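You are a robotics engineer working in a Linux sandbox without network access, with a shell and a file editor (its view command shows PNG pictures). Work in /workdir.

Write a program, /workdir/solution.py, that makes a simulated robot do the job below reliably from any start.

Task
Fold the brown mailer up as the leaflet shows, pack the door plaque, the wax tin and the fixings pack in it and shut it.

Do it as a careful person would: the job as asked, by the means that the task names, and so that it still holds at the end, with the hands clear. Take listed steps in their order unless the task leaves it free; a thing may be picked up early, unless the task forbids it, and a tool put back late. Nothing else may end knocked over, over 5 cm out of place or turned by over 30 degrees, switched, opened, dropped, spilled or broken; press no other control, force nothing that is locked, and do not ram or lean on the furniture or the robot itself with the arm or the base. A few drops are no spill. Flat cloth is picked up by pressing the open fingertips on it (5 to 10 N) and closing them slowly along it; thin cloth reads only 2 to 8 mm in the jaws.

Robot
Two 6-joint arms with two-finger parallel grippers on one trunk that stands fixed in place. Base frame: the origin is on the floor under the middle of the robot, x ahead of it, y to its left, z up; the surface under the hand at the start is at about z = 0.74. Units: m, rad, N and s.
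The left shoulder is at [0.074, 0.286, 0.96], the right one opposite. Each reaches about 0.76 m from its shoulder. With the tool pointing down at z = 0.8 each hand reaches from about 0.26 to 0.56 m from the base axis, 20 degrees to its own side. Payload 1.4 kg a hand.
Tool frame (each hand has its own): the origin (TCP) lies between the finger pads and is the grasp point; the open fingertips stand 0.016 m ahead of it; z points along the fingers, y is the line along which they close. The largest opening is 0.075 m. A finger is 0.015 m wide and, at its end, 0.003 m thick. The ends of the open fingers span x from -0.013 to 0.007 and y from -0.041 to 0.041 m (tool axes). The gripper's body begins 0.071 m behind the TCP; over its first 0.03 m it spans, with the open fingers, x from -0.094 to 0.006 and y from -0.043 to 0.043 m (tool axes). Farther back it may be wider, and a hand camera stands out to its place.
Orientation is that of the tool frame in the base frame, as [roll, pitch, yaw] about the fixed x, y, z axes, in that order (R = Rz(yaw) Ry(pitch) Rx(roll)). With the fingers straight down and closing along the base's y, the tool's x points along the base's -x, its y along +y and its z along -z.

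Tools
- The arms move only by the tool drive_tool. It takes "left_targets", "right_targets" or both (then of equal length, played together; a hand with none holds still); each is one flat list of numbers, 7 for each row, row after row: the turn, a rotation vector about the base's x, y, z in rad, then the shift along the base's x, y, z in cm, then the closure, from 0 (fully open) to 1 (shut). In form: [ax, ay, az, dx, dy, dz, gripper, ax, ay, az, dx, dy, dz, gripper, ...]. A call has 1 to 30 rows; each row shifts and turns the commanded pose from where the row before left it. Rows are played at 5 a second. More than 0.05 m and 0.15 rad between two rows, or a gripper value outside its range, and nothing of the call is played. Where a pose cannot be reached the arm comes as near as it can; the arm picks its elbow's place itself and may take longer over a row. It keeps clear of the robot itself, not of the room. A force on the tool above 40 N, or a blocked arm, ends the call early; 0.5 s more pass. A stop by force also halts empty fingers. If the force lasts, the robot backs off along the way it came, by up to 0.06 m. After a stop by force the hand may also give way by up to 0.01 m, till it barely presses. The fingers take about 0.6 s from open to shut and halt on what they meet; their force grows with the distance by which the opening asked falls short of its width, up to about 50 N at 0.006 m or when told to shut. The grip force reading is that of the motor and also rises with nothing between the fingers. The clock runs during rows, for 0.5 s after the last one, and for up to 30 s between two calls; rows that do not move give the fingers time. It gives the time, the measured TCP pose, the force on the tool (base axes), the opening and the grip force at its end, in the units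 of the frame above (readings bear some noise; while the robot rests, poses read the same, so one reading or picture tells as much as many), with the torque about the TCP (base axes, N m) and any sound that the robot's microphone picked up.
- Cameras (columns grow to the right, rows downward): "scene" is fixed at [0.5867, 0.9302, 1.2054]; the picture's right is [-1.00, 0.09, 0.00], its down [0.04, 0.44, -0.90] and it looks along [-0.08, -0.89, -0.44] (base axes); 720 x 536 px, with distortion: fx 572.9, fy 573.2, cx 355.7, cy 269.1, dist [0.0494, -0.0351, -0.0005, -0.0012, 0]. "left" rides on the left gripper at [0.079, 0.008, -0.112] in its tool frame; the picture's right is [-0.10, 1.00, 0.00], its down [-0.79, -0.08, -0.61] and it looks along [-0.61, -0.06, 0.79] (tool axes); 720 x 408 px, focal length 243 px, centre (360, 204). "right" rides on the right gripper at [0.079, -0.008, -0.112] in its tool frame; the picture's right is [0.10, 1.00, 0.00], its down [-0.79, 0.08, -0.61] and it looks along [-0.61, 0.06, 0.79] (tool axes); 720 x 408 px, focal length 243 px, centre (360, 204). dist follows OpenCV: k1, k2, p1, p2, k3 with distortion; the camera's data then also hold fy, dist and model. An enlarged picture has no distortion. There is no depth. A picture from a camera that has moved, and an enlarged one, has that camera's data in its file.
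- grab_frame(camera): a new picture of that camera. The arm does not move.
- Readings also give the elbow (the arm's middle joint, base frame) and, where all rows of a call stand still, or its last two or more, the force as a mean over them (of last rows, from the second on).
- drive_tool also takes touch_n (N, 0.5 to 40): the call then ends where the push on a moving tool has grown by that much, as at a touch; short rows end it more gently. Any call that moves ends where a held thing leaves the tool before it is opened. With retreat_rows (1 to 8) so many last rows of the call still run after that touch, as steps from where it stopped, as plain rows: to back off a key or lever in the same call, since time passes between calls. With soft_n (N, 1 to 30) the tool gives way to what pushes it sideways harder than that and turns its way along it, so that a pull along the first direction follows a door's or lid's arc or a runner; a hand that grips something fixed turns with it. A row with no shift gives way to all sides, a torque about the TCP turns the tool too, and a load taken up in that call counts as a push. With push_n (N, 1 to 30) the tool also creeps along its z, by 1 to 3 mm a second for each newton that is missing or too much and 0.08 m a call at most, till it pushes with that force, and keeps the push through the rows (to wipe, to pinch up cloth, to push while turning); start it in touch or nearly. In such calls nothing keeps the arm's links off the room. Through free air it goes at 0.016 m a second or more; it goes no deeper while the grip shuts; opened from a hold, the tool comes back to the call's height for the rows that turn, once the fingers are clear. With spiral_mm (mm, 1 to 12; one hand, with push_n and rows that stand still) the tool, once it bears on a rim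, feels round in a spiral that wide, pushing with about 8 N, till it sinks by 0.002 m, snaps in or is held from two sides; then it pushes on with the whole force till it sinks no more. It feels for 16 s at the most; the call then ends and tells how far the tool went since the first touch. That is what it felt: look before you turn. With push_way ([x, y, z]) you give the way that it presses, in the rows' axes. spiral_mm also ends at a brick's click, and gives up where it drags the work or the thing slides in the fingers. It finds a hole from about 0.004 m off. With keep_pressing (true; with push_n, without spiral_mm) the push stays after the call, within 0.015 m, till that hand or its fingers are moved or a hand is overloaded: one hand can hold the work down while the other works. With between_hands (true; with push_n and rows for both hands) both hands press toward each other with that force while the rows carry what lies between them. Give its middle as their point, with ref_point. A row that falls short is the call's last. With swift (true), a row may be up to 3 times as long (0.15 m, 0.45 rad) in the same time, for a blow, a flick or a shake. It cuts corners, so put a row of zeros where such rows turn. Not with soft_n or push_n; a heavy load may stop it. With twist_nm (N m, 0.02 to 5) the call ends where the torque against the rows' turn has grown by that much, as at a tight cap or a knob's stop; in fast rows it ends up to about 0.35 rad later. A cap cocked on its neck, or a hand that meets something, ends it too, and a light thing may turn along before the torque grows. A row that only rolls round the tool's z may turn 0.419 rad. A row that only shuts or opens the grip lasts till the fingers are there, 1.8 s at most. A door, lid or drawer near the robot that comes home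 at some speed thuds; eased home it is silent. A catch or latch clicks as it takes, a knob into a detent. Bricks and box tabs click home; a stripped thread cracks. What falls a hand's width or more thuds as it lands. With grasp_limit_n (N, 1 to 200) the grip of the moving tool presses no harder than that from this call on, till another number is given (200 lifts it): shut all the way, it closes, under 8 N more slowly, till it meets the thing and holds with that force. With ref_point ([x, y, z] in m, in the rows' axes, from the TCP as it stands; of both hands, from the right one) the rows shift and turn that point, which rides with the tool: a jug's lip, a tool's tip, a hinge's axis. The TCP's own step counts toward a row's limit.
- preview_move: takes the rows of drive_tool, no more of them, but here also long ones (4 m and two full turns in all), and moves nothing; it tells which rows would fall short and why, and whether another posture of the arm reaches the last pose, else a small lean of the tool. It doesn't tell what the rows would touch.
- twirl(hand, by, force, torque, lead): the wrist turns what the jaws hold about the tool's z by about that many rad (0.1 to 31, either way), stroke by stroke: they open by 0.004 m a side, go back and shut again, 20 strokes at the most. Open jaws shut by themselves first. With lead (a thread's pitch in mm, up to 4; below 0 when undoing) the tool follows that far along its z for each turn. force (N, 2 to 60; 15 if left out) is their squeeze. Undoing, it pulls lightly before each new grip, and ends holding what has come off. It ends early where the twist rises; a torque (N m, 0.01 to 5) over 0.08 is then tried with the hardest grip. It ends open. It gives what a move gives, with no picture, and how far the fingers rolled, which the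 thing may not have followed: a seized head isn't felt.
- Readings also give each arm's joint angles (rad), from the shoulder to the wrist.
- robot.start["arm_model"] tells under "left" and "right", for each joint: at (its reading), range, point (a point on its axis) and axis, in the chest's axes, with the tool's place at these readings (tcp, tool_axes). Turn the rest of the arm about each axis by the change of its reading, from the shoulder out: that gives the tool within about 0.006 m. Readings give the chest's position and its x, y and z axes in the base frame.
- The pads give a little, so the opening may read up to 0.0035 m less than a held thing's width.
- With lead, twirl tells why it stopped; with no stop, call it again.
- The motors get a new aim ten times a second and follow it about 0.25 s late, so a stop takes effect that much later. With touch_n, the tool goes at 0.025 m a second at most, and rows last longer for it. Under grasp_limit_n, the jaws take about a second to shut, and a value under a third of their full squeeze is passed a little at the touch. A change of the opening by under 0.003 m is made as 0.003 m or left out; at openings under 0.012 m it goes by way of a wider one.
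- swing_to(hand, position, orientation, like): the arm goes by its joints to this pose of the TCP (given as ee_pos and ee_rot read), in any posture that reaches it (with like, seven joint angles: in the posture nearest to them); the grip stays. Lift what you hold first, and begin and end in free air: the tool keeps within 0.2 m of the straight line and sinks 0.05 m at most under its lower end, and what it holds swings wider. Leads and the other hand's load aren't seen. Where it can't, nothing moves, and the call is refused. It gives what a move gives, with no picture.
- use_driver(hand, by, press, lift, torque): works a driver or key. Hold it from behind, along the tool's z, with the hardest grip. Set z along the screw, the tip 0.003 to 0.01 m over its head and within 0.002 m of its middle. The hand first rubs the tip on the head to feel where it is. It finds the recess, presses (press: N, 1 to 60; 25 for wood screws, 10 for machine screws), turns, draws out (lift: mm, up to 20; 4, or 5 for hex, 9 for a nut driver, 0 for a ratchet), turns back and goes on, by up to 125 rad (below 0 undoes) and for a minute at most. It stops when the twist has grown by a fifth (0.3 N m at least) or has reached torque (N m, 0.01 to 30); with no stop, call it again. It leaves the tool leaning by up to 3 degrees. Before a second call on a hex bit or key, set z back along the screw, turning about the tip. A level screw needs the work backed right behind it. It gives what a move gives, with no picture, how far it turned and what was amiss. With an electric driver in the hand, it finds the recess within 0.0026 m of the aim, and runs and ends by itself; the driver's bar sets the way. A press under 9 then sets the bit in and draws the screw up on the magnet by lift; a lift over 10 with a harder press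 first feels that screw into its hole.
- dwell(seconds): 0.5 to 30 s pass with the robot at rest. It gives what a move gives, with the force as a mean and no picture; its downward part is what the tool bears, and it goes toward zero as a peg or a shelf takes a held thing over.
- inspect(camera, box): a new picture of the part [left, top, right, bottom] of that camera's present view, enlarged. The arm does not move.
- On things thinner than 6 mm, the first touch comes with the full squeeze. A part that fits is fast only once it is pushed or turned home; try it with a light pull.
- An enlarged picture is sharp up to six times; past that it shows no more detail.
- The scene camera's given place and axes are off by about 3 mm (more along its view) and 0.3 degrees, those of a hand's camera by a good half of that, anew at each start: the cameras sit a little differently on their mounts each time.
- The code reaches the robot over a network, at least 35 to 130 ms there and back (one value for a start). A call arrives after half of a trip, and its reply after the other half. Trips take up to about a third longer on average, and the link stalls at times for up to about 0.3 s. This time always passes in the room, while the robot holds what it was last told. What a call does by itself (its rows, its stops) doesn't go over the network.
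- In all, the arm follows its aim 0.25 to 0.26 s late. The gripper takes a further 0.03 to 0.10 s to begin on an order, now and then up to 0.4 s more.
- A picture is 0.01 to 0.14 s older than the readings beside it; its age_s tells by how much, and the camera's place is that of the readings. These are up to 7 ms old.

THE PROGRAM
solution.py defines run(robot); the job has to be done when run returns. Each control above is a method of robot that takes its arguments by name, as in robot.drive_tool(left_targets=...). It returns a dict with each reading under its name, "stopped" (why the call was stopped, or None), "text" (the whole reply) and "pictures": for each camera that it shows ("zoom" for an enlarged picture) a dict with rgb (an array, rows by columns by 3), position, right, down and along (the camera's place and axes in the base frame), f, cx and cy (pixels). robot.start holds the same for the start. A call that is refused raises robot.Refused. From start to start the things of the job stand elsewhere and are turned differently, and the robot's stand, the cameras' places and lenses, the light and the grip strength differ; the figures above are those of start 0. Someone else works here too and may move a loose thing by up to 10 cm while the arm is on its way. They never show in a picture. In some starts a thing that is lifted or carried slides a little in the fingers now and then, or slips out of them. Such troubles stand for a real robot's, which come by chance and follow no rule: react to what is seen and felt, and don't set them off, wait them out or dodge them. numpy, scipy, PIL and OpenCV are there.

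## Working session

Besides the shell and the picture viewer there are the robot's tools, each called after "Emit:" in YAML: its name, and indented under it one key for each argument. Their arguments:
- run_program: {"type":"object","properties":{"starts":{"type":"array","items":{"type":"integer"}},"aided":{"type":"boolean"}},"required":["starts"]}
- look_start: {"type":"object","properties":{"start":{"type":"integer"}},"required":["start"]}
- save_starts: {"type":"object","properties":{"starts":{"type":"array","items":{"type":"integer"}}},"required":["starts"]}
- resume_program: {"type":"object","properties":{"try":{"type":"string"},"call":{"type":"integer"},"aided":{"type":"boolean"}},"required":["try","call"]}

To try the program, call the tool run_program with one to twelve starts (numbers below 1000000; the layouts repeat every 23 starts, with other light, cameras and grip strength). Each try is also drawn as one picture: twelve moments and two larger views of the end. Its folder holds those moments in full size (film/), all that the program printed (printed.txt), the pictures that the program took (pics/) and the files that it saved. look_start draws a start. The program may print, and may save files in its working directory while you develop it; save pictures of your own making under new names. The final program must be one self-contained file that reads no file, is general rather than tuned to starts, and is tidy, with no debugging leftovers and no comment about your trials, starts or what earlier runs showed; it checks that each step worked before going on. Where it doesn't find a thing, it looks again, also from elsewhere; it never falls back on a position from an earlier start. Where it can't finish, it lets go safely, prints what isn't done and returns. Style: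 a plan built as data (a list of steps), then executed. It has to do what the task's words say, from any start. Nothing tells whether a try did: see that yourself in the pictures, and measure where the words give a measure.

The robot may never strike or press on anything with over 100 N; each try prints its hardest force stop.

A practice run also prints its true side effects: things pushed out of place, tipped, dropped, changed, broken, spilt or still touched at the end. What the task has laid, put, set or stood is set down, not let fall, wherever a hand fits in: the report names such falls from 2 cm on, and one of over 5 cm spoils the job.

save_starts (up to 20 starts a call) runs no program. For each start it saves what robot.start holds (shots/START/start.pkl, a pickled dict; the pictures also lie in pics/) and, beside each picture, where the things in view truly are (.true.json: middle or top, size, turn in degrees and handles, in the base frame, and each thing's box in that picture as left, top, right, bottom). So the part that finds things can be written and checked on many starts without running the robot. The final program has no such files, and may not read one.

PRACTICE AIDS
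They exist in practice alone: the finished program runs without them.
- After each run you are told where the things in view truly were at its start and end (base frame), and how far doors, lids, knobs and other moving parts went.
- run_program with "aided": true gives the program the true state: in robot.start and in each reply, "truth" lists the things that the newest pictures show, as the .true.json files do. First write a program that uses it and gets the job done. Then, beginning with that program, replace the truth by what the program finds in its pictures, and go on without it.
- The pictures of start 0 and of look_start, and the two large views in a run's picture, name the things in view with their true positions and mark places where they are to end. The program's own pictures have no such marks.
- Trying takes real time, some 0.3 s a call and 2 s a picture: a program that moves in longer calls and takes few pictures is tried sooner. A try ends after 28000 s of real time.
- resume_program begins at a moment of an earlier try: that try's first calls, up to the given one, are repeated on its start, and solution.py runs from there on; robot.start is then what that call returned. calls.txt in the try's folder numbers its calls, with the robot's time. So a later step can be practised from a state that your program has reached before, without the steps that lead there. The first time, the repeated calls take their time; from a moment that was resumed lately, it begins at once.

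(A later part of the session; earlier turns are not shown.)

```bash
cd /workdir && cat dev/vision.py
```

```text
NAMES = list(PANELS)
LABELS = np.full((720, 720), -1, np.int16)
for index, (_, _, _, outline) in enumerate(PANELS.values()):
    cv2.fillPoly(LABELS, [np.round(np.add(outline, 360)).astype(np.int32)], index)


def lineage(panel):
    return [panel] + lineage(PANELS[panel][0]) if panel else []


def edge_points(spacing=6):
    """Points along the blank's cut edges and creases: their panel, place, outward way, and whether on a crease."""
    found = []
    for index, (panel, (parent, way, crease, outline)) in enumerate(PANELS.items()):
        children = [PANELS[name][1:] for name in PANELS if PANELS[name][0] == panel]
        corners = np.array(outline, float)
        for a, b in zip(corners, np.roll(corners, -1, 0)):
            count = int(np.linalg.norm(b - a) / spacing)
            for point in np.linspace(a, b, 2 * count + 1)[1::2]:
                if not any(abs(point @ w - c) < 0.1 and cv2.pointPolygonTest(np.float32(o), point, True) > -1 for w, c, o in children):
                    found.append((index, [*point, 0], unit([b[1] - a[1], a[0] - b[0], 0]), bool(parent) and abs(point @ way - crease) < 0.1))
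    return [np.array(column) for column in zip(*found)]


EDGE_PANEL, EDGE_POINT, EDGE_OUT, EDGE_CREASE = edge_points()
MOVED_BY = np.array([[hinge in lineage(panel) for hinge in NAMES[1:]] for panel in NAMES])


def table_grid(xs, ys, pitch, z):
    x, y = np.meshgrid(np.arange(*xs, pitch), np.arange(*ys, pitch))
    return np.dstack([x, y, np.full_like(x, z)])


class View:
    """A picture with its camera's place and the arms' balls, which hide things in it."""

    def __init__(self, picture, place, axes, centres, radii):
        self.place, self.axes = place, axes
        self.focal, self.middle = picture["f"], np.array([picture["cx"], picture["cy"]]) - 0.5
        apart = np.linalg.norm(centres - place, axis=1) > 0.05
        self.balls = centres[apart] - place, radii[apart] + 0.003
        logs = np.log(cv2.GaussianBlur(picture["rgb"].astype(np.float32), (0, 0), 0.7) + 8)
        self.size = np.array(logs.shape[1::-1])
        colour = np.dstack([logs[..., 0] - logs[..., 1], logs[..., 2] - logs[..., 1], logs.mean(2)])
        self.red, self.blue, light = cv2.split(colour - self.table_colour(colour))
        self.warmth = self.red - self.blue
        self.slopes = np.dstack([cv2.Sobel(layer, -1, *order, scale=1 / 8)
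                                 for layer in (light / 0.07, self.warmth / 0.06) for order in ((1, 0), (0, 1))])

    def table_colour(self, colour):
        """The colour of the bare table, by which the camera's cast is taken out."""
        points = table_grid((0.26, 0.68), (-0.6, 0.8), 0.015, TABLE).reshape(-1, 3)
        points, white = points[self.shows(points)], np.zeros(3, np.float32)
        if len(points) > 30:
            found = self.sample(colour, self.project(points)[None])[0]
            found = found[(found[:, 2] > np.percentile(found[:, 2], 75) - 0.6) & (np.abs(found[:, 0] - found[:, 1]) < 0.27)]
            for _ in range(3 if len(found) > 12 else 0):
                white = np.median(found[np.argsort(np.linalg.norm(found[:, :2] - white[:2], axis=1))[:len(found) // 2]], 0)
        return white

    def project(self, points):
        local = (points - self.place) @ self.axes
        return local[..., :2] / np.maximum(local[..., 2:], 1e-3) * self.focal + self.middle

    def sample(self, layer, pixels):
        return cv2.remap(layer, np.clip(pixels, -9, 9999).astype(np.float32), None, cv2.INTER_LINEAR)

    def shows(self, points):
        """Which points lie in the picture with no arm before them."""
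        pixels, rays = self.project(points), points - self.place
        seen = ((pixels > 3) & (pixels < self.size - 4)).all(1)
        length = np.linalg.norm(rays[seen], axis=1)[:, None]
        centres, radii = self.balls
        along = rays[seen] @ centres.T / length
        seen[seen] = ~((along > 0) & (along < length) & ((centres ** 2).sum(1) - along ** 2 < radii ** 2)).any(1)
        return seen

    def shifted(self, by):
        moved = copy.copy(self)
        moved.place, moved.axes = self.place + by[:3], turn(by[3:]) @ self.axes
        return moved

    def edges(self, m):
        """The mailer's edges that show: points, tangents, ways across them as seen from here, and panels."""
        turns, shifts = [np.array(part) for part in zip(*map(m.frame, NAMES))]
        r, angle = turns[EDGE_PANEL], np.array([m.angles[name] for name in NAMES])[EDGE_PANEL]
        points = np.einsum("nij,nj->ni", r, EDGE_POINT / 1000) + shifts[EDGE_PANEL]
        out, normal = np.einsum("nij,nj->ni", r, EDGE_OUT), r[:, :, 2]
        back = self.place - points
        back /= np.linalg.norm(back, axis=1)[:, None]
        face = np.sign((back * normal).sum(1))[:, None] * HALF_CARD / 1000
        points -= out * np.maximum(face, 0) * (EDGE_CREASE * np.tan(np.radians(np.clip(angle, 0, 100)) / 2))[:, None]
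        rim = ~EDGE_CREASE & ((back * out).sum(1) > 0.3)
        which = np.r_[np.flatnonzero(~EDGE_CREASE | (angle > 35)), np.flatnonzero(rim)]
        points = points[which] + (normal * face)[which] * np.where(np.arange(len(which)) < len(which) - rim.sum(), 1, -1)[:, None]
        eye, local = np.einsum("pi,pij->pj", self.place - shifts, turns)[:, None], (points - shifts[:, None]) @ turns
        part = local[..., 2:] / (local[..., 2:] - eye[..., 2:] + 1e-12)
        pierced = np.clip((local + (eye - local) * part)[..., :2] * 1000 + 360.5, 0, 719).astype(int)
        panels = np.arange(len(NAMES))[:, None]
        hidden = ((part[..., 0] > 0) & (part[..., 0] < 1) & (LABELS[pierced[..., 1], pierced[..., 0]] == panels) & (panels != EDGE_PANEL[which])).any(0)
        tangent = cross(normal, out)[which]
        across = cross(tangent, back[which])
        length = np.linalg.norm(across, axis=1)
        keep = ~hidden & (length > 0.3) & self.shows(points)
        across *= (np.sign(face[which, 0]) / (length + 1e-9))[:, None]
        return points[keep], tangent[keep], across[keep], EDGE_PANEL[which][keep]

    def profiles(self, points, tangent, across, offsets):
        """How plainly the picture shows an edge of card at each offset across each point, from 0 to 1."""
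        pixels = self.project(points[:, None] + across[:, None] * offsets[:, None])
        along = self.project(points + tangent * 0.002) - self.project(points)
        normal = along[:, ::-1] * [1, -1] / (np.linalg.norm(along, axis=1)[:, None] + 1e-9)
        slopes = sum(self.sample(self.slopes, pixels + along[:, None] * k) for k in (-1, 0, 1)).reshape(*pixels.shape, 2) / 3
        step, slant = [np.linalg.norm(np.einsum("nsck,nk->nsc", slopes, way), axis=2) for way in (normal, normal[:, ::-1] * [1, -1])]
        strength = np.maximum(step - 1.5 * slant - 0.15, 0) * (step >= np.maximum(np.roll(step, 1, 1), np.roll(step, -1, 1)))
        inward = self.project(points - across * 0.001) - self.project(points)
        inward *= (2.5 / (np.linalg.norm(inward, axis=1) + 1e-9))[:, None]
        card = np.clip(self.sample(self.warmth, pixels + inward[:, None]) / 0.17 - 0.6, 0.15, 1)
        return strength / (strength + 0.4) * card


def measure(m, views, reach, width):
    """For each edge point in each view: how it moves with each unknown, its profile, its weight, panel and view."""
    offsets = np.arange(-reach, reach + 0.1, 0.5) / 1000
    hinges = [(m.along([way[1], -way[0], 0], parent), m.at([*np.multiply(way, crease), 0], parent)) for parent, way, crease, _ in list(PANELS.values())[1:]]
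    axes, pivots = map(np.array, zip((UP, m.centre), *hinges))
    found = []
    for k, view in enumerate(views):
        points, tangent, across, panels = view.edges(m)
        if len(points):
            turning = np.einsum("npi,ni->np", cross(axes, points[:, None] - pivots), across) * np.radians(1)
            camera = np.zeros((len(points), 6 * len(views)))
            camera[:, 6 * k:6 * k + 6] = -np.c_[across, cross(points - view.place, across)]
            weight = np.minimum(1, view.focal * (0.0006 + width / 4000) / np.linalg.norm(points - view.place, axis=1))
            found.append((np.c_[across[:, :2], turning[:, 0], turning[:, 1:] * MOVED_BY[panels], camera] * 1000,
                          view.profiles(points, tangent, across, offsets), weight * 0.6, panels, np.full(len(points), k)))
    if not found:
        raise Trouble("the mailer does not show")
    moves, peaks, weights, panels, seen = map(np.concatenate, zip(*found))
    kernel = np.exp(-0.5 * (np.arange(-int(6 * width), int(6 * width) + 1) / 2 / width) ** 2)
    padded = np.pad(peaks, ((0, 0), (len(kernel) // 2,) * 2))
    spread = np.zeros_like(peaks)
    for i, factor in enumerate(kernel):
        np.maximum(spread, padded[:, i:i + len(offsets)] * factor, out=spread)
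    return moves, np.pad(spread[:, 1:-1], ((0, 0), (1, 1))), weights, panels, seen


def matches(profiles, offsets):
    """The profiles' values at these offsets (mm), one column for each try."""
    column = offsets * 2 + profiles.shape[1] // 2
    rows = np.broadcast_to(np.arange(len(profiles))[:, None], column.shape)
    return cv2.remap(profiles.astype(np.float32, copy=False), column.astype(np.float32), rows.astype(np.float32), cv2.INTER_LINEAR)


class Fit:
    """The mailer fitted to the edges in some views, from a guess and the doubt in its place (m), yaw and angles."""

    def __init__(self, guess, views, doubts):
        stages = [(70, 14), (60, 8)] * any(view.doubt[3:].max() > 0.025 for view in views) + [(45, 4), (25, 2.5), (10, 1.5), (4, 0.7)]
        scale = np.r_[doubts["place"], doubts["place"], doubts["yaw"], [doubts[name] for name in NAMES[1:]],
                      np.concatenate([view.doubt for view in views])]
        self.m, self.views, x = guess, views, np.zeros(len(scale))
        for reach, width in stages:
            moves, profiles, weights, _, _ = measure(self.m, self.views, reach, width)
            moves, begun = moves * scale, x
            for _ in range(3):
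                near = weights * matches(profiles, (moves @ (x - begun))[:, None])[:, 0]
                self.firmness = (moves.T * near) @ moves / width ** 2 + np.eye(len(x))
                ways = np.vstack([np.eye(len(x)), np.linalg.inv(self.firmness), np.linalg.eigh(self.firmness)[1].T])
                for way in ways / np.linalg.norm(ways, axis=1)[:, None]:
                    rate = moves @ way
                    steps = np.linspace(-1, 1, 25) ** 3 * min(3.5, reach / (np.abs(rate).max() + 1e-9))
                    score = weights @ matches(profiles, (moves @ (x - begun))[:, None] + rate[:, None] * steps)
                    x = x + way * steps[np.argmax(score - steps * (x @ way) - steps ** 2 / 2)]
            change = x * scale
            self.m = Mailer(guess.centre[:2] + change[:2], guess.yaw + change[2],
                            {**guess.angles, **{name: guess.angles[name] + by for name, by in zip(NAMES[1:], change[3:])}})
            self.views = [view.shifted(by) for view, by in zip(views, change[2 + len(NAMES):].reshape(-1, 6))]
        _, profiles, weights, panels, seen = measure(self.m, self.views, 4, 1.2)
        hits = profiles[:, profiles.shape[1] // 2]
        self.score = weights @ (hits - 0.3) - x @ x / 2
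        self.support = {name: (weights * hits)[panels == i].sum() / (weights[panels == i].sum() + 1) for i, name in enumerate(NAMES)}
        self.overall = weights @ hits / (weights.sum() + 10)
        self.sight = [((weights * hits)[seen == k].sum(), weights[seen == k].sum()) for k in range(len(views))]
        self.given, self.x, self.scale = views, x, scale

    def clear(self, panels):
        return self.overall > 0.52 and all(self.support[name] > 0.35 for name in panels)

    def cameras(self, chosen):
        """Where the edges alone put these views' cameras, and the covariance of that."""
        own = 2 + len(NAMES) + (6 * np.array(chosen)[:, None] + np.arange(6)).ravel()
        firmness = np.linalg.inv(np.linalg.inv((self.firmness - np.eye(len(self.x))) / 5 + np.eye(len(self.x)))[np.ix_(own, own)])
        covariance = np.linalg.inv(firmness - 0.9 * np.eye(len(own)))
        shifts = (self.x[own] + 0.18 * covariance @ self.x[own]) * self.scale[own]
        return [self.given[k].shifted(by) for k, by in zip(chosen, shifts.reshape(-1, 6))], covariance * np.outer(self.scale[own], self.scale[own])


def best_fit(guesses, views, doubts, worked, random):
    """The best fit from these guesses and, while that is not clear, from ever wider guesses round them."""
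    best = max((Fit(guess, views, doubts) for guess in guesses), key=lambda fit: fit.score)
    for k in range(12):
        if best.clear(worked) and k:
            break
        m, wide = (best.m, guesses[0])[k % 2], k / 3
        guess = Mailer(m.centre[:2] + random.normal(size=2) * 0.006 * wide, m.yaw + random.normal() * 2 * wide,
                       {name: guesses[0].angles[name] if doubts[name] < 1 else angle + random.normal() * doubts[name] * wide / 2 for name, angle in m.angles.items()})
        best = max(best, Fit(guess, views, doubts), key=lambda fit: fit.score)
    return best


def find_blank(views):
    """The flat blank's place and yaw, by matching its shape against the card's colour on the table."""
    pitch, grid = 0.005, table_grid((-0.2, 1.0), (-0.5, 0.9), 0.005, TABLE + 0.003)
    card = sum(view.shows(grid.reshape(-1, 3)).reshape(grid.shape[:2]) * np.clip(view.sample(view.warmth, view.project(grid)) / 0.1 - 2.8, -1, 1)
               for view in views).astype(np.float32)
    shape = cv2.resize((LABELS >= 0).astype(np.float32), (144, 144), interpolation=cv2.INTER_AREA)
    shape = 2 * shape - cv2.dilate(shape, np.ones((9, 9)))
    found = []
    for yaw in range(-180, 180, 3):
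        turned = cv2.warpAffine(shape, cv2.getRotationMatrix2D((71.5, 71.5), -yaw, 1), (144, 144))
        _, score, _, (column, row) = cv2.minMaxLoc(cv2.matchTemplate(card, turned, cv2.TM_CCORR))
        found.append((score, *grid[row, column, :2] + 71.5 * pitch, yaw))
    _, x, y, yaw = max(found)
    return Mailer((x, y), yaw)


def find_thing(view, name, near, within, top):
    """A thing's score, middle and heading, by matching its outline against its colour round a place."""
    length, width = THINGS[name][:2]
    hue = {"door plaque": (view.red + 0.5 * view.blue - 0.06) / 0.07, "wax tin": (-view.blue - 2 * view.red - 0.12) / 0.15,
           "fixings pack": (-view.warmth - 0.2) / 0.2}[name]
    pixels = np.dstack(np.meshgrid(*(np.arange(1.5, size, 4) for size in view.size)))
    rays = np.dstack([(pixels - view.middle) / view.focal, np.ones(pixels.shape[:2])]) @ view.axes.T
    shown = cv2.resize(view.shows(view.place + rays.reshape(-1, 3)).reshape(pixels.shape[:2]).astype(np.float32), tuple(view.size.tolist()))
    layer = (2 * np.clip(hue, 0, 1) - 1) * shown
    if length > width:
        part = np.linspace(-0.42, 0.42, 8)
        rim = np.vstack([np.c_[part * length, np.full(8, width / 2)], np.c_[np.full(4, length / 2), part[1::2] * width * 0.9]])
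        out = np.repeat([[0.0, 1.0], [1.0, 0.0]], [8, 4], 0)
        rim, out, depth = np.vstack([rim, -rim]), np.vstack([out, -out]), THICK
    else:
        out = np.c_[np.cos(np.arange(24) * np.pi / 12), np.sin(np.arange(24) * np.pi / 12)]
        rim, depth = out * (width / 2 - 0.003), 0
    flat = np.vstack([rim * 0.55, rim - out * 0.001, rim - out * 0.002, rim + out * 0.001, rim + out * 0.003, rim + out * 0.006])
    weights, out = np.repeat([2, 1, 1, -1, -1.5, -1.5], 24) / 192, np.vstack([out * 0] + [out] * 5)

    def scores(poses):
        spin = np.exp(1j * poses[:, 2:3])
        place, way = (flat @ [1, 1j]) * spin + (poses[:, :2] @ [1, 1j])[:, None], (out @ [1, 1j]) * spin
        facing = (np.conj(way) * (view.place[:2] @ [1, 1j] - place)).real > 0
        return view.sample(layer, view.project(np.dstack([place.real, place.imag, poses[:, 3:] - depth * facing]))) @ weights

    grid = table_grid(*np.add.outer(near[:2], [-within, within]), 0.006, top)
    places = grid[cv2.blur(view.sample(layer, view.project(grid)), (3, 3)) > -0.1][:, :2]
    if not len(places):
        return 0, near, 0
    tries = [np.c_[places, np.full((len(places), 2), [way, top])] for way in np.arange(0, 3.1, 0.26 if length > width else 4)]
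    pose = np.vstack(tries)[np.argmax(np.concatenate([scores(poses) for poses in tries]))]
    steps = np.stack(np.meshgrid(*[[-2, -1, 0, 1, 2]] * 3, 0), -1).reshape(-1, 4) * [0.003, 0.003, 0.09 * (length > width), 0]
    for size in (1, 0.5, 0.25, 0.12):
        pose = pose + steps[np.argmax(scores(pose + steps * size) - 1e-4 * np.abs(steps).sum(1))] * size
    return scores(pose[None])[0], pose[[0, 1, 3]] - UP * THICK / 2, pose[2]


def on_board(view, name, centre, heading):
    """Whether what lies round a thing has the board's colour rather than the table's."""
    length, width = THINGS[name][:2]
    around = np.exp(1j * np.arange(0, 6.28, 0.1))
    around = (around.real * (length / 2 + 0.014) + 1j * around.imag * (width / 2 + 0.016)) * np.exp(1j * heading)
    points = np.c_[centre[0] + around.real, centre[1] + around.imag, np.full(len(around), centre[2])]
    warmth = view.sample(view.warmth, view.project(points)[None])[0][view.shows(points)]
    return len(warmth) < 10 or np.mean(warmth > 0.33) > 0.4


class Eyes:
    """The three cameras. Every fit of the mailer also tells how far they, and so the arms, are from where they read."""

    PRIOR = np.r_[Arm.PRIOR, Arm.PRIOR, [0.0035] * 3, [0.005] * 3]
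    PARTS = {"left": slice(0, 18), "right": slice(18, 36), "scene": slice(36, 42)}

    def __init__(self, body):
        self.body, self.scene = body, body.robot.start["pictures"]["scene"]
        self.error, self.covariance, self.sightings = np.zeros(42), np.diag(self.PRIOR ** 2), []

    def camera(self, name, q, error):
        error = error[self.PARTS[name]]
        if name in HANDS:
            return self.body.arms[name].camera(q, error)
        place, axes = camera_of(self.scene)
        return place + error[:3], turn(error[3:]) @ axes

    def offset(self, view, error):
        place, axes = self.camera(view.name, view.q, error)
        return np.r_[place - view.place, turn_of(axes @ view.axes.T)]

    def view(self, name, around=None):
        """A new picture; that of the scene is enlarged round the given points."""
        robot, arms = self.body.robot, self.body.arms
        if name in HANDS:
            picture = robot.grab_frame(camera=name)["pictures"][name]
        else:
            size = np.array(self.scene["rgb"].shape[1::-1])
            box = np.r_[0, 0, size]
            if around is not None:
                place, axes = camera_of(self.scene)
                local = (around - place) @ axes
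                pixels = local[:, :2] / local[:, 2:] * self.scene["f"] + [self.scene["cx"], self.scene["cy"]]
                box = np.r_[np.clip(pixels.min(0) - 25, 0, size - 60), np.clip(pixels.max(0) + 25, 60, size)]
            picture = robot.inspect(camera="scene", box=box.astype(int).tolist())["pictures"]["zoom"]
        balls = [arm.balls(arm.q[None], arm.gap) for arm in arms.values()]
        q = arms[name].q if name in HANDS else None
        view = View(picture, *self.camera(name, q, self.error), np.hstack([c for c, _ in balls])[0], np.concatenate([r for _, r in balls]))
        view.name, view.q, view.loaded = name, q, name in HANDS and bool(arms[name].busy)
        view.change = np.zeros((6, 42))
        for i in range(42)[self.PARTS[name]]:
            view.change[:, i] = self.offset(view, self.error + np.eye(42)[i] * 1e-4) / 1e-4
        joints = view.change[:, self.PARTS[name]][:, :6] * (name in HANDS)
        view.noise = joints @ joints.T * (0.012 if view.loaded else 0.0025) ** 2 + np.diag(np.repeat([0.0004, 0.0006], 3) ** 2)
        view.doubt = np.sqrt(np.diag(view.change @ self.covariance @ view.change.T + view.noise)) * 1.3
        return view

    def learn(self, fit):
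        """Take the fit's clear views as a sighting, and bring all sightings into agreement."""
        chosen = [k for k, (view, (hit, total)) in enumerate(zip(fit.given, fit.sight)) if not view.loaded and hit > 0.48 * total + 4]
        if len(chosen) < 2:
            return
        views, covariance = fit.cameras(chosen)
        earlier = [view for sighting in self.sightings for view in sighting[0] if view.name in HANDS]
        repeats = [sum(old.name == view.name and np.abs(old.q - view.q).max() < 0.1 for old in earlier) for view in views]
        whiten = np.linalg.cholesky(np.linalg.inv(covariance + block_diag(*[v.noise * (1 + n) ** 2 for v, n in zip(views, repeats)]))).T
        self.sightings.append(([SimpleNamespace(name=v.name, q=v.q, place=v.place, axes=v.axes) for v in views], whiten, whiten @ np.vstack([v.change for v in views])))
        for attempt in range(4):
            firmness, pull = np.diag(self.PRIOR ** -2), self.error / self.PRIOR ** 2
            for k, (views, whiten, change) in enumerate(self.sightings):
                miss = whiten @ np.concatenate([self.offset(view, self.error) for view in views])
                weight = 1 if attempt == 0 and k == len(self.sightings) - 1 else 1 / (1 + (miss @ miss / 40) ** 2)
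                firmness, pull = firmness + weight * change.T @ change, pull + weight * change.T @ miss
            self.covariance = np.linalg.inv(firmness)
            self.error = self.error - self.covariance @ pull
        for hand in HANDS:
            self.body.arms[hand].error = self.error[self.PARTS[hand]]

    def count(self, hand):
        return sum(view.name == hand for sighting in self.sightings for view in sighting[0])
```

```bash
cd /workdir && cat dev/job.py dev/plan.py dev/aid.py dev/x.py last.sh
```

```text
HOME = {"left": np.array([0.30, 0.50, 0.97]), "right": np.array([0.32, -0.24, 0.97])}
WORLD = Mailer((0, 0), 0)
# Poses from which a hand looks at the blank: offset from its middle (m), then heading, dip and roll.
SURVEY = {"left": [(-0.15, 0.17, 0.21, -15, 60, 0), (0.12, 0.14, 0.11, -55, 40, -50), (0.0, 0.02, 0.11, 55, 45, 175),
                   (-0.17, 0.09, 0.14, -110, 60, 165), (-0.13, -0.16, 0.10, -160, 60, 165), (0.03, -0.05, 0.12, 55, 35, -10),
                   (-0.04, -0.04, 0.14, -20, 65, 80), (-0.04, 0.04, 0.14, -20, 65, -80)],
          "right": [(-0.03, -0.26, 0.12, 90, 30, 0), (0.07, -0.12, 0.24, 50, 50, -95), (0.11, -0.20, 0.10, 65, 30, -65),
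                    (-0.01, -0.28, 0.13, -40, 30, -55), (-0.10, -0.17, 0.10, 130, 50, 155), (-0.17, -0.04, 0.16, 75, 30, 85)]}
# Fingertip places and attitudes from which a hand looks over the mailer, and over the things.
OVER_MAILER = {"left": [(0.27, 0.40, 0.98, -30, 65, 0), (0.27, 0.27, 1.0, -20, 75, 0)],
               "right": [(0.28, 0.0, 0.98, 60, 65, 0), (0.28, 0.1, 1.0, 50, 65, 0)]}
OVER_THINGS = [(0.5, -0.17, 1.02, 80, 50, 160), (0.38, -0.22, 1.02, -40, 70, -160), (0.35, -0.02, 0.97, -30, 65, 180), (0.24, 0.0, 1.02, 90, 65, 125)]


class Hands:
    """What the steps share: the mailer as last seen, looking, and the ways of holding it."""

    def __init__(self, robot):
        self.body = Body(robot)
        self.eyes = Eyes(self.body)
        self.mailer, self.attempt, self.front_hold = None, 0, {}
        self.known = dict.fromkeys(NAMES, 0.0)
        self.places, self.packed = {}, {}

    def fly(self, hand, tip, axes, grip=1):
        body, arm, other = self.body, self.body.arms[hand], HANDS[hand == "left"]
        if not arm.load:
            self.release(hand)
        body.obstacles = self.mailer.slabs() if self.mailer else []
        body.obstacles += [(centre, np.eye(3), np.array([0.05, 0.05, THICK / 2])) for centre, _ in self.places.values()]
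        goal, miss = arm.reach(tip, axes)
        body.worst = max(getattr(body, "worst", 0), miss)
        if body.clearance(hand, goal[None], OPEN * (1 - grip))[0, 0] < 0.02 and not body.arms[other].busy and tip is not HOME[hand]:
            self.home(other)
        body.fly(hand, goal, grip)

    def home(self, *hands):
        for hand in hands:
            arm = self.body.arms[hand]
            out = unit((HOME[hand] - arm.points[0]) * [1, 1, 0])
            if np.linalg.norm(arm.pose()[0] - HOME[hand]) > 0.02:
                self.fly(hand, HOME[hand], frame(0.2 * out - UP, -out))

    def look(self, changes=None, extra=None):
        """Fit the mailer to new pictures; changes are the angles that the last move should have left."""
        changes, before = changes or {}, self.mailer.bent(self.known)
        for name in changes:
            self.known.pop(name, None)
        guess = before.bent(changes)
        doubts = {name: 0.7 if name in self.known else 8 if name in changes else 2.5 if name in ("lid", "tuck") else 5 for name in NAMES}
        doubts.update(place=0.008, yaw=2.5)
        worked = [name for name in changes if abs(changes[name] - before.angles[name]) > 6]
        for attempt in range(3):
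            views = [self.eyes.view("scene", np.vstack([guess.corners(), before.corners()]))]
            for hand, arm in self.body.arms.items():
                place, axes = arm.camera()
                if (hand == extra or self.eyes.count(hand) >= 4) and unit(guess.at([0, 30, 40]) - place) @ axes[:, 2] > 0.45:
                    views.append(self.eyes.view(hand))
            guesses = [guess]
            if len(self.known) == len(NAMES):
                guesses.append(find_blank(views[:1] if extra else views))
            if worked:
                guesses += [before, before.bent({name: (changes[name] + before.angles[name]) / 2 for name in changes})]
            fit = best_fit(guesses, views, doubts, worked, self.body.random)
            self.saw(fit, guess, views, worked)
            free = [hand for hand, arm in self.body.arms.items() if not arm.busy and self.eyes.count(hand) >= 4]
            if fit.clear(worked) or attempt == 2 or not free:
                break
            hand = free[attempt % len(free)]
            self.fly(hand, np.array(OVER_MAILER[hand][attempt][:3]), WORLD.tool(*OVER_MAILER[hand][attempt][3:]))
        if fit.overall < 0.4:
            raise Trouble("the mailer is not as expected")
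        self.mailer = fit.m
        if fit.clear([]):
            self.eyes.learn(fit)

    def easy(self, hand, tip):
        """Tool axes that the arm takes at this place without strain: upright near by, leaning farther out."""
        out = (tip - self.body.arms[hand].points[0]) * [1, 1, 0]
        slant = np.interp(np.linalg.norm(out), [0.40, 0.48, 0.58, 0.66], [0, 0.25, 0.6, 0.95])
        return frame(unit(out) * np.sin(slant) - UP * np.cos(slant), -out - UP * 0.1)

    def pin(self, hand, point, axes, force, away, above=0.02):
        """Pin the card to the table; away is how the hand is to leave it (m, in the mailer's axes)."""
        body, arm, tip = self.body, self.body.arms[hand], self.mailer.at([*point, HALF_CARD])
        if arm.busy != ("pin", point, away):
            self.fly(hand, tip + UP * above, axes)
            body.settle(hand, within=0.002)
            arm.busy = ("pin", point, away)
            body.move(**{hand: [Way(tip + UP * 0.001, step=0.007), Way(force=-UP * force / 3), Way(force=-UP * force)]})
            self.note("hold", hand)

    def back_off(self, hand, away):
        arm = self.body.arms[hand]
        self.body.move(**{hand: [Way(force=np.zeros(3)), Way(arm.pose(arm.aim)[0] + self.mailer.along(away))]})

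    def on_front(self, hand, m, height=121, lift=0.0, press=0.0):
        """The holding hand's waypoint on the front wall."""
        u, slant = self.front_hold[hand]
        upright = turn(m.along([np.radians(90 - m.angles["front"]), 0, 0]))
        tip = m.at([u, -height, 0], "front") + UP * lift + m.along([0, 0.133 - np.sqrt(0.133 ** 2 - lift ** 2), 0])
        return Way(tip, upright @ m.tool(90 - 90 * np.sign(slant), abs(slant), 0), force=-UP * press, step=0.014)

    def hold_front(self, hand, u, slant):
        """Take the front wall by its top and stand it upright."""
        body, arm = self.body, self.body.arms[hand]
        if arm.busy == ("front", u, slant) and arm.gap > 0.0012:
            return
        self.release(hand)
        self.home(HANDS[hand == "left"])
        self.look()
        m, self.front_hold = self.mailer, {hand: (u, slant)}
        first = self.on_front(hand, m, 165)
        self.fly(hand, first.tip, first.axes, 0.5)
        body.move(**{hand: [self.on_front(hand, m)]})
        body.settle(hand, within=0.003)
        arm.busy = ("front", u, slant)
        body.move(**{hand: [Way(grip=1)]}, squeeze=40)
        self.mailer = m.bent({"front": max(87, m.angles["front"])})
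        body.move(**{hand: [self.on_front(hand, self.mailer)]})
        self.note("grasp", hand)
        if not 0.0012 < arm.gap < 0.006:
            raise Trouble("the front wall is not in the hand")

    def astride(self, side, u, w, grip=None, force=0, dip=90, v=10, lean=35):
        m, sign = self.mailer, SIDES[side]
        axes = turn(m.along([np.radians(lean), 0, 0])) @ m.tool(90 + 90 * sign, dip, sign * 90)
        return Way(m.at([sign * u, v, w]), axes, grip, -UP * force, step=0.009)

    def hold_side(self, side):
        """Pinch a finished side wall."""
        if self.body.arms[side].busy != ("side",):
            first = self.astride(side, 105, 100, v=-40)
            self.fly(side, first.tip, first.axes, grip_for(0.04))
            self.body.arms[side].busy = ("side",)
            self.body.move(**{side: [self.astride(side, 105, 25), Way(grip=1), Way()]}, squeeze=40)

    def release(self, *hands):
        for hand in hands:
            arm = self.body.arms[hand]
            busy, arm.busy = arm.busy or (None,), None
            if busy[0] == "pin":
                self.back_off(hand, busy[2])
            elif busy[0] == "front":
                self.body.move(**{hand: [self.on_front(hand, self.mailer), Way(grip=0.5), Way(), self.on_front(hand, self.mailer, 170)]})
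                if self.known.get("left inner") == 0:
                    self.mailer = self.mailer.bent({"front": 78})
            elif busy[0] == "side":
                self.body.move(**{hand: [Way(grip=grip_for(0.04)), Way(), self.astride(hand, 105, 100, v=-40)]})

    def withdraw(self):
        """After trouble: stop pushing, let go of the card, and take both hands clear."""
        body = self.body
        for hand, arm in body.arms.items():
            arm.rest()
            if arm.load and arm.gap < 0.03:
                arm.load, arm.busy = [], None
            with suppress(Trouble, body.robot.Refused):
                body.sync(hand)
        for hand, arm in body.arms.items():
            tip, axes = arm.pose()[:2]
            if not arm.load and np.linalg.norm(tip - HOME[hand]) > 0.03:
                grip, arm.busy = grip_for(arm.gap + 0.025) if arm.grip == 1 and arm.gap > 0.0012 else arm.grip, None
                with suppress(Trouble, body.robot.Refused):
                    body.move(**{hand: [Way(grip=grip), Way(), Way(tip - axes[:, 2] * 0.04 + UP * 0.012)]})
                    body.sync(hand)
        for hand in HANDS + HANDS:
            with suppress(Trouble, body.robot.Refused):
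                self.home(hand)


def folded(panel, low, high=180):
    return lambda job: low <= job.mailer.angles[panel] <= high


def lies_at(x, y, yaw, within=0.013):
    return lambda job: np.linalg.norm(job.mailer.centre[:2] - (x, y)) < within and abs(job.mailer.yaw - yaw) < 4


def packed(name):
    return lambda job: name in job.packed


def lid_off_table(job):
    return job.mailer.at([0, 305, 0], "tuck")[2] > TABLE + 0.017


# A step is repeated till its test passes; without a test, till it meets no trouble.
Step = namedtuple("Step", "name action arguments test tries", defaults=((), None, 3))
FLAT_PLACE, EAR_PLACE, FAR_PLACE = (0.405, 0.19, -25), (0.385, 0.31, -88), (0.385, 0.35, -87)
BOX_PLACE, SHUT_PLACE = (0.385, 0.145, -90), (0.378, 0.14, -97)
BY_LEFT, BY_RIGHT, BY_LEFT_LOW = ("left", -45, 77), ("right", 45, -68), ("left", -55, 48)
PLAN = [
    Step("find the blank", Job.find_mailer),
    Step("measure the left arm", Job.survey, ("left",)),
    Step("lay the blank out", Job.lay_out, FLAT_PLACE, lies_at(*FLAT_PLACE)),
    Step("measure the right arm", Job.survey, ("right",)),
    Step("bend the lid off the table", Job.raise_lid, (), lid_off_table, 6),
    Step("raise the back wall", Job.stand_back, (), folded("back", 32)),
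    Step("fold the back wall up", Job.fold_back, (), folded("back", 80)),
    Step("crease the front wall", Job.crease_front, (), folded("front", 12)),
    Step("fold the front wall up", Job.fold_front, (), folded("front", 66)),
    Step("turn the mailer", Job.slide, (("left", -70, 77), [(0.39, 0.31, -40), EAR_PLACE], (0, 0.05, 0.03)), lies_at(*EAR_PLACE)),
    Step("fold the left back ear in", Job.fold_ear, ("left", "back", (20, 45, 230), (22, 50, 215), 138), folded("left back ear", 76)),
    Step("fold the left front ear in", Job.fold_ear, ("left", "front", (28, 25, -65), (14, 35, -85), 127), folded("left front ear", 76)),
    Step("fold the right back ear in", Job.fold_ear, ("right", "back", (188, 21, -62), (166, 37, -52), 143), folded("right back ear", 76)),
    Step("fold the right front ear in", Job.fold_ear, ("right", "front", (180, 29, -50), (195, 28, -58), 142), folded("right front ear", 76)),
    Step("make room on the right", Job.slide, (BY_LEFT, [FAR_PLACE]), lies_at(*FAR_PLACE)),
    Step("raise the right side wall", Job.raise_side, ("right", BY_LEFT), folded("right outer", 28)),
    Step("bring the mailer to the middle", Job.slide, (BY_LEFT, [BOX_PLACE], (0, 0.15, 0.04)), lies_at(*BOX_PLACE)),
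    Step("raise the left side wall", Job.raise_side, ("left", BY_RIGHT), folded("left outer", 28)),
    Step("draw the back wall upright", Job.right_back, (BY_RIGHT,), folded("back", 83)),
    Step("roll the left inner wall down", Job.roll_side, ("left", BY_RIGHT), None, 2),
    Step("roll the right inner wall down", Job.roll_side, ("right",), None, 2),
    *[Step(f"pack the {name}", Job.pack, (name,), packed(name), 5) for name in THINGS],
    Step("set the box straight", Job.slide, (BY_RIGHT, [(0.385, 0.145, -88)]), lies_at(0.385, 0.145, -88)),
    Step("fold the left wing", Job.fold_wing, ("left", BY_RIGHT), folded("left wing", 78)),
    Step("fold the right wing", Job.fold_wing, ("right", BY_LEFT_LOW), folded("right wing", 78)),
    Step("fold the tuck", Job.crease_tuck, (BY_LEFT_LOW,), folded("tuck", 45)),
    Step("turn the box", Job.slide, (BY_LEFT_LOW, [SHUT_PLACE], (0, 0, 0.005)), lies_at(*SHUT_PLACE)),
    Step("shut the lid", Job.shut_lid, (), folded("lid", 86), 1),
    Step("take the hands clear", Job.home, HANDS),
]


def carry_out(job, step):
    for job.attempt in range(step.tries):
        log("==", step.name, job.attempt or "")
        try:
            step.action(job, *step.arguments)
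            if not step.test:
                return True
        except (Trouble, job.body.robot.Refused) as trouble:
            print(f"Trouble while trying to {step.name}: {trouble}")
            log("TROUBLE", trouble)
            job.withdraw()
            with suppress(Trouble, job.body.robot.Refused):
                if job.mailer:
                    job.look()
        if step.test and step.test(job):
            return True
    return False


def execute(job, steps):
    for k, step in enumerate(steps):
        if not carry_out(job, step):
            job.withdraw()
            print("Not done: " + "; ".join(later.name for later in steps[k:]))
            log("GAVE UP", step.name)
            return
        job.passed(step)
    print("The mailer is folded, packed and shut.")
import pickle, time, os, sys, glob
LOG=open('log.txt','w')
def log(*a): print(*[np.round(x,1) if isinstance(x,np.ndarray) else x for x in a],file=LOG,flush=True)
np.set_printoptions(suppress=True,linewidth=200)
def I(v): return str(np.round(v).astype(int).tolist()).replace(' ','')
def record(*a): pass
class Spy:
    def __init__(s,robot): s.r=robot; s.start=robot.start; s.Refused=robot.Refused; s.T={}; s.n=0; s.k=0; s.pics={}; s.note(robot.start)
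    def note(s,r):
        s.fresh=set()
        for t in r.get('truth',[]): s.T[t['name'].replace('brown mailer ','')]=t; s.fresh.add(t['name'].replace('brown mailer ',''))
    def __getattr__(s,name):
        def f(**kw):
            s.n+=1
            try: r=getattr(s.r,name)(**kw)
            except s.Refused as e: log(f'   !#{s.n} REFUSED',name,str(e)[:200]); raise
            s.note(r)
            if name in('drive_tool','swing_to','dwell'):
                txt=' '.join(l for l in r['text'].split('\n') if not l.startswith(('left_','right_','chest','clock')) and 'joints allow' not in l)
                if txt: log(f'   !#{s.n}',txt[:210])
            return r
        return f
def freeze(o):
    if type(o).__module__=='<run_path>' and hasattr(o,'__dict__'): return ('@',type(o).__name__,{k:freeze(v) for k,v in o.__dict__.items() if k not in('robot',) and not(type(o).__name__=='Eyes' and k=='body')})
    if type(o) is dict: return {k:freeze(v) for k,v in o.items() if k not in('pictures','truth')}
    if type(o) is list: return [freeze(v) for v in o]
    return o
def thaw(o):
    if type(o) is tuple and len(o)==3 and type(o[0]) is str and o[0]=='@':
        c=globals()[o[1]]; x=c.__new__(c); x.__dict__.update({k:thaw(v) for k,v in o[2].items()}); return x
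    if type(o) is dict: return {k:thaw(v) for k,v in o.items()}
    if type(o) is list: return [thaw(v) for v in o]
    return o
SHORT={'front wall':'front','back wall':'back','lid':'lid'}
def pname(n):
    for p in PANELS:
        if p!='base' and all(w in n.split() for w in p.split()) and len(n.split())<=len(p.split())+1 and (p not in('front','back','lid') or n in SHORT): return p
def truth(j):
    s=j.body.robot
    if 'brown mailer' not in s.T: return j.mailer
    t=s.T['brown mailer']; ang=dict.fromkeys(PANELS,0.)
    for n in s.T:
        if 'now' in s.T[n] and pname(n): ang[pname(n)]=s.T[n]['now']
    yaw=t['yaw']
    if {'right outer wall','left outer wall'}<=s.fresh:
        d=np.array(s.T['right outer wall']['pivot'])-s.T['left outer wall']['pivot']; yaw=np.degrees(np.arctan2(d[1],d[0]))
    return Mailer(t['centre'],yaw,ang)
def abbr(p): return ''.join(w[0] for w in p.split()).upper() if ' ' in p else p
def _note(j,tag,*hands):
    b=j.body; s=b.robot; m=truth(j); B=m.axes; out=[f"#{s.n} t{b.reply['clock']:.0f} {tag}"]; fr={pname(n) for n in s.fresh} if s.T else set(PANELS)
    for h in hands:
        a=b.arms[h]; p=a.pose()[0]
        out+=[h[0].upper()+I(B.T@(p-m.centre)*1000),'e'+I(B.T@(p-a.pose(a.aim)[0])*1000),'F'+I(B.T@a.felt)]+([f"gap{a.gap*1000:.1f}/{b.reply[h+'_grasp_force']:.0f}N"] if a.gap>.001 else [])
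    t=s.T.get('brown mailer',{'tilt':0})
    log(*out,'|',' '.join(f"{abbr(p)}={v:.0f}" for p,v in m.angles.items() if abs(v)>.7 and p in fr and not abs(v-j.known.get(p,999))<2.5),f"| {m.centre[0]*1000:.0f},{m.centre[1]*1000:.0f},{m.yaw:.1f}",f"tilt{t['tilt']}" if t['tilt'] else '',f'MISS {b.worst*1000:.0f}' if getattr(b,'worst',0)>.004 else ''); b.worst=0
    if tag in('over','down','grasp','free') and any(x.load for x in b.arms.values()) or tag=='free' and j.packed and j.known.get('left wing')==0:
        for n in THINGS:
            if n in s.T and (n in j.packed or any(x.load and x.busy[1]==n for x in b.arms.values())): t=s.T[n]; log('     ',n,'' if n in s.fresh else '?',I(B.T@(np.array(t['centre'])-m.centre)*1000),round(t['yaw']-m.yaw),'tilt',t['tilt'])
def jpg(rgb): return cv2.imencode('.jpg',rgb,[1,95,cv2.IMWRITE_JPEG_SAMPLING_FACTOR,cv2.IMWRITE_JPEG_SAMPLING_FACTOR_444])[1]
_vi=View.__init__
def _view(v,picture,*a): _vi(v,picture,*a); v.raw=(dict(f=picture['f'],cx=picture['cx'],cy=picture['cy'],jpg=jpg(picture['rgb'])),*a)
View.__init__=_view
def _saw(j,fit,guess,views,worked):
    s=j.body.robot; m=truth(j) or fit.m; e=fit.m; fr={pname(n) for n in s.fresh}
    log(f"   see#{s.n} {fit.overall:.2f}",' '.join(f'{v.name[0]}{a:.0f}/{t:.0f}' for v,(a,t) in zip(views,fit.sight)),' '.join(f"{abbr(p)}={e.angles[p]:.0f}~{fit.support[p]:.2f}" for p in worked),'err',I((e.centre-m.centre)[:2]*1000),f'{e.yaw-m.yaw:.1f}',' '.join(f"{abbr(p)}{e.angles[p]-a:+.0f}" for p,a in m.angles.items() if abs(e.angles[p]-a)>3 and p in fr and p not in j.known))
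    T=lambda m:(m.centre,m.yaw,m.angles)
    pickle.dump(dict(views=[(v.name,v.raw,v.doubt,v.loaded,v.q) for v in views],m=T(m),fit=T(e),guess=T(guess),known=j.known,worked=worked),open(f'look{s.n:04d}.pkl','wb'))
def _found(j,name,score,c,heading):
    s=j.body.robot; t=s.T.get(name); log(f'   thing#{s.n}',name,f'{score:.2f}',I(c*1000),*(['err',I((c-t['centre'])*1000),round((np.degrees(heading)-t['yaw']+90)%180-90)] if t else []))
    v=sys._getframe(1).f_locals['view']; pickle.dump(dict(raw=v.raw,T=s.T,name=name),open(f'find{s.n:04d}.pkl','wb'))
def _passed(j,step):
    s=j.body.robot; j.next=[p.name for p in PLAN].index(step.name)+1; pickle.dump((freeze(j),s.T,s.n),open(f'state{s.n}.pkl','wb')); log('SAVED',s.n)
    if 'measure' in step.name: log('cal',I(j.eyes.error*1000))
Hands.note=_note; Hands.saw=_saw; Hands.found=_found; Hands.passed=_passed
def resume(robot):
    for f in sorted(glob.glob('/workdir/runs/*/state*.pkl'),reverse=True)[:2500]:
        try: d,T,n=pickle.load(open(f,'rb')); r=d[2]['body'][2]['reply']
        except Exception: continue
        if abs(r['clock']-robot.start['clock'])<6 and np.allclose(r['left_ee_pos']+r['right_ee_pos'],robot.start['left_ee_pos']+robot.start['right_ee_pos'],atol=.003) and 'eyes' in d[2]:
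            j=thaw(d); s=j.body.robot=Spy(robot); s.T={**T,**s.T}; s.n=n; j.eyes.body=j.body; log('FROM',f[14:]); return j
    log('NOT FOUND',robot.start['clock'])
def begin(robot):
    if robot.start['clock']>1: return resume(robot)
    j=Job(Spy(robot)); j.body.reply=robot.start; j.next=0; return j
def zoom(j,name,P=(0,0,60),size=.42):
    s=j.body.robot; c=j.eyes.scene; d=j.mailer.at(P)-c['position']; z=d@c['along']; x=d@c['right']/z*c['f']+c['cx']; y=d@c['down']/z*c['f']+c['cy']; w=size/z*c['f']/2
    p=s.inspect(camera='scene',box=[int(max(0,x-w)),int(max(0,y-w*.75)),int(min(720,x+w)),int(min(536,y+w*.75))])['pictures']['zoom']
    s.k+=1; im=p['rgb'][:,:,::-1].copy(); cv2.putText(im,f'{s.n} {name}',(5,25),0,.8,(0,0,255),2); cv2.imwrite(f'z{s.k:02d}.jpg',im)
def run(robot):
    j=begin(robot); execute(j,PLAN[j.next:])
#!/bin/bash
# prints newest log and builds contact sheet v/a.jpg of the z*.jpg pictures
cd /workdir; D=${3:-$(ls -dt runs/*/ | head -1)}; echo $D; cat $D/log.txt; tail -n 1 $D/printed.txt | cut -c1-300
python3 - $D ${1:-4} ${2:-400} <<'P'
import sys,glob,cv2,numpy as np
fs=sorted(glob.glob(sys.argv[1]+'/z*.jpg'));n=int(sys.argv[2]);w=int(sys.argv[3]);h=w*3//4
def fit(i):
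    s=min(w/i.shape[1],h/i.shape[0]);i=cv2.resize(i,None,fx=s,fy=s,interpolation=cv2.INTER_AREA);o=np.zeros((h,w,3),'u1');o[:i.shape[0],:i.shape[1]]=i[:h,:w];return (255*(o/255)**.8).astype('u1')
I=[fit(cv2.imread(f)) for f in fs]
if I:
    I+=[I[0]*0]*(-len(I)%n);cv2.imwrite('/workdir/v/a.jpg',np.vstack([np.hstack(I[i:i+n]) for i in range(0,len(I),n)]))
P
```

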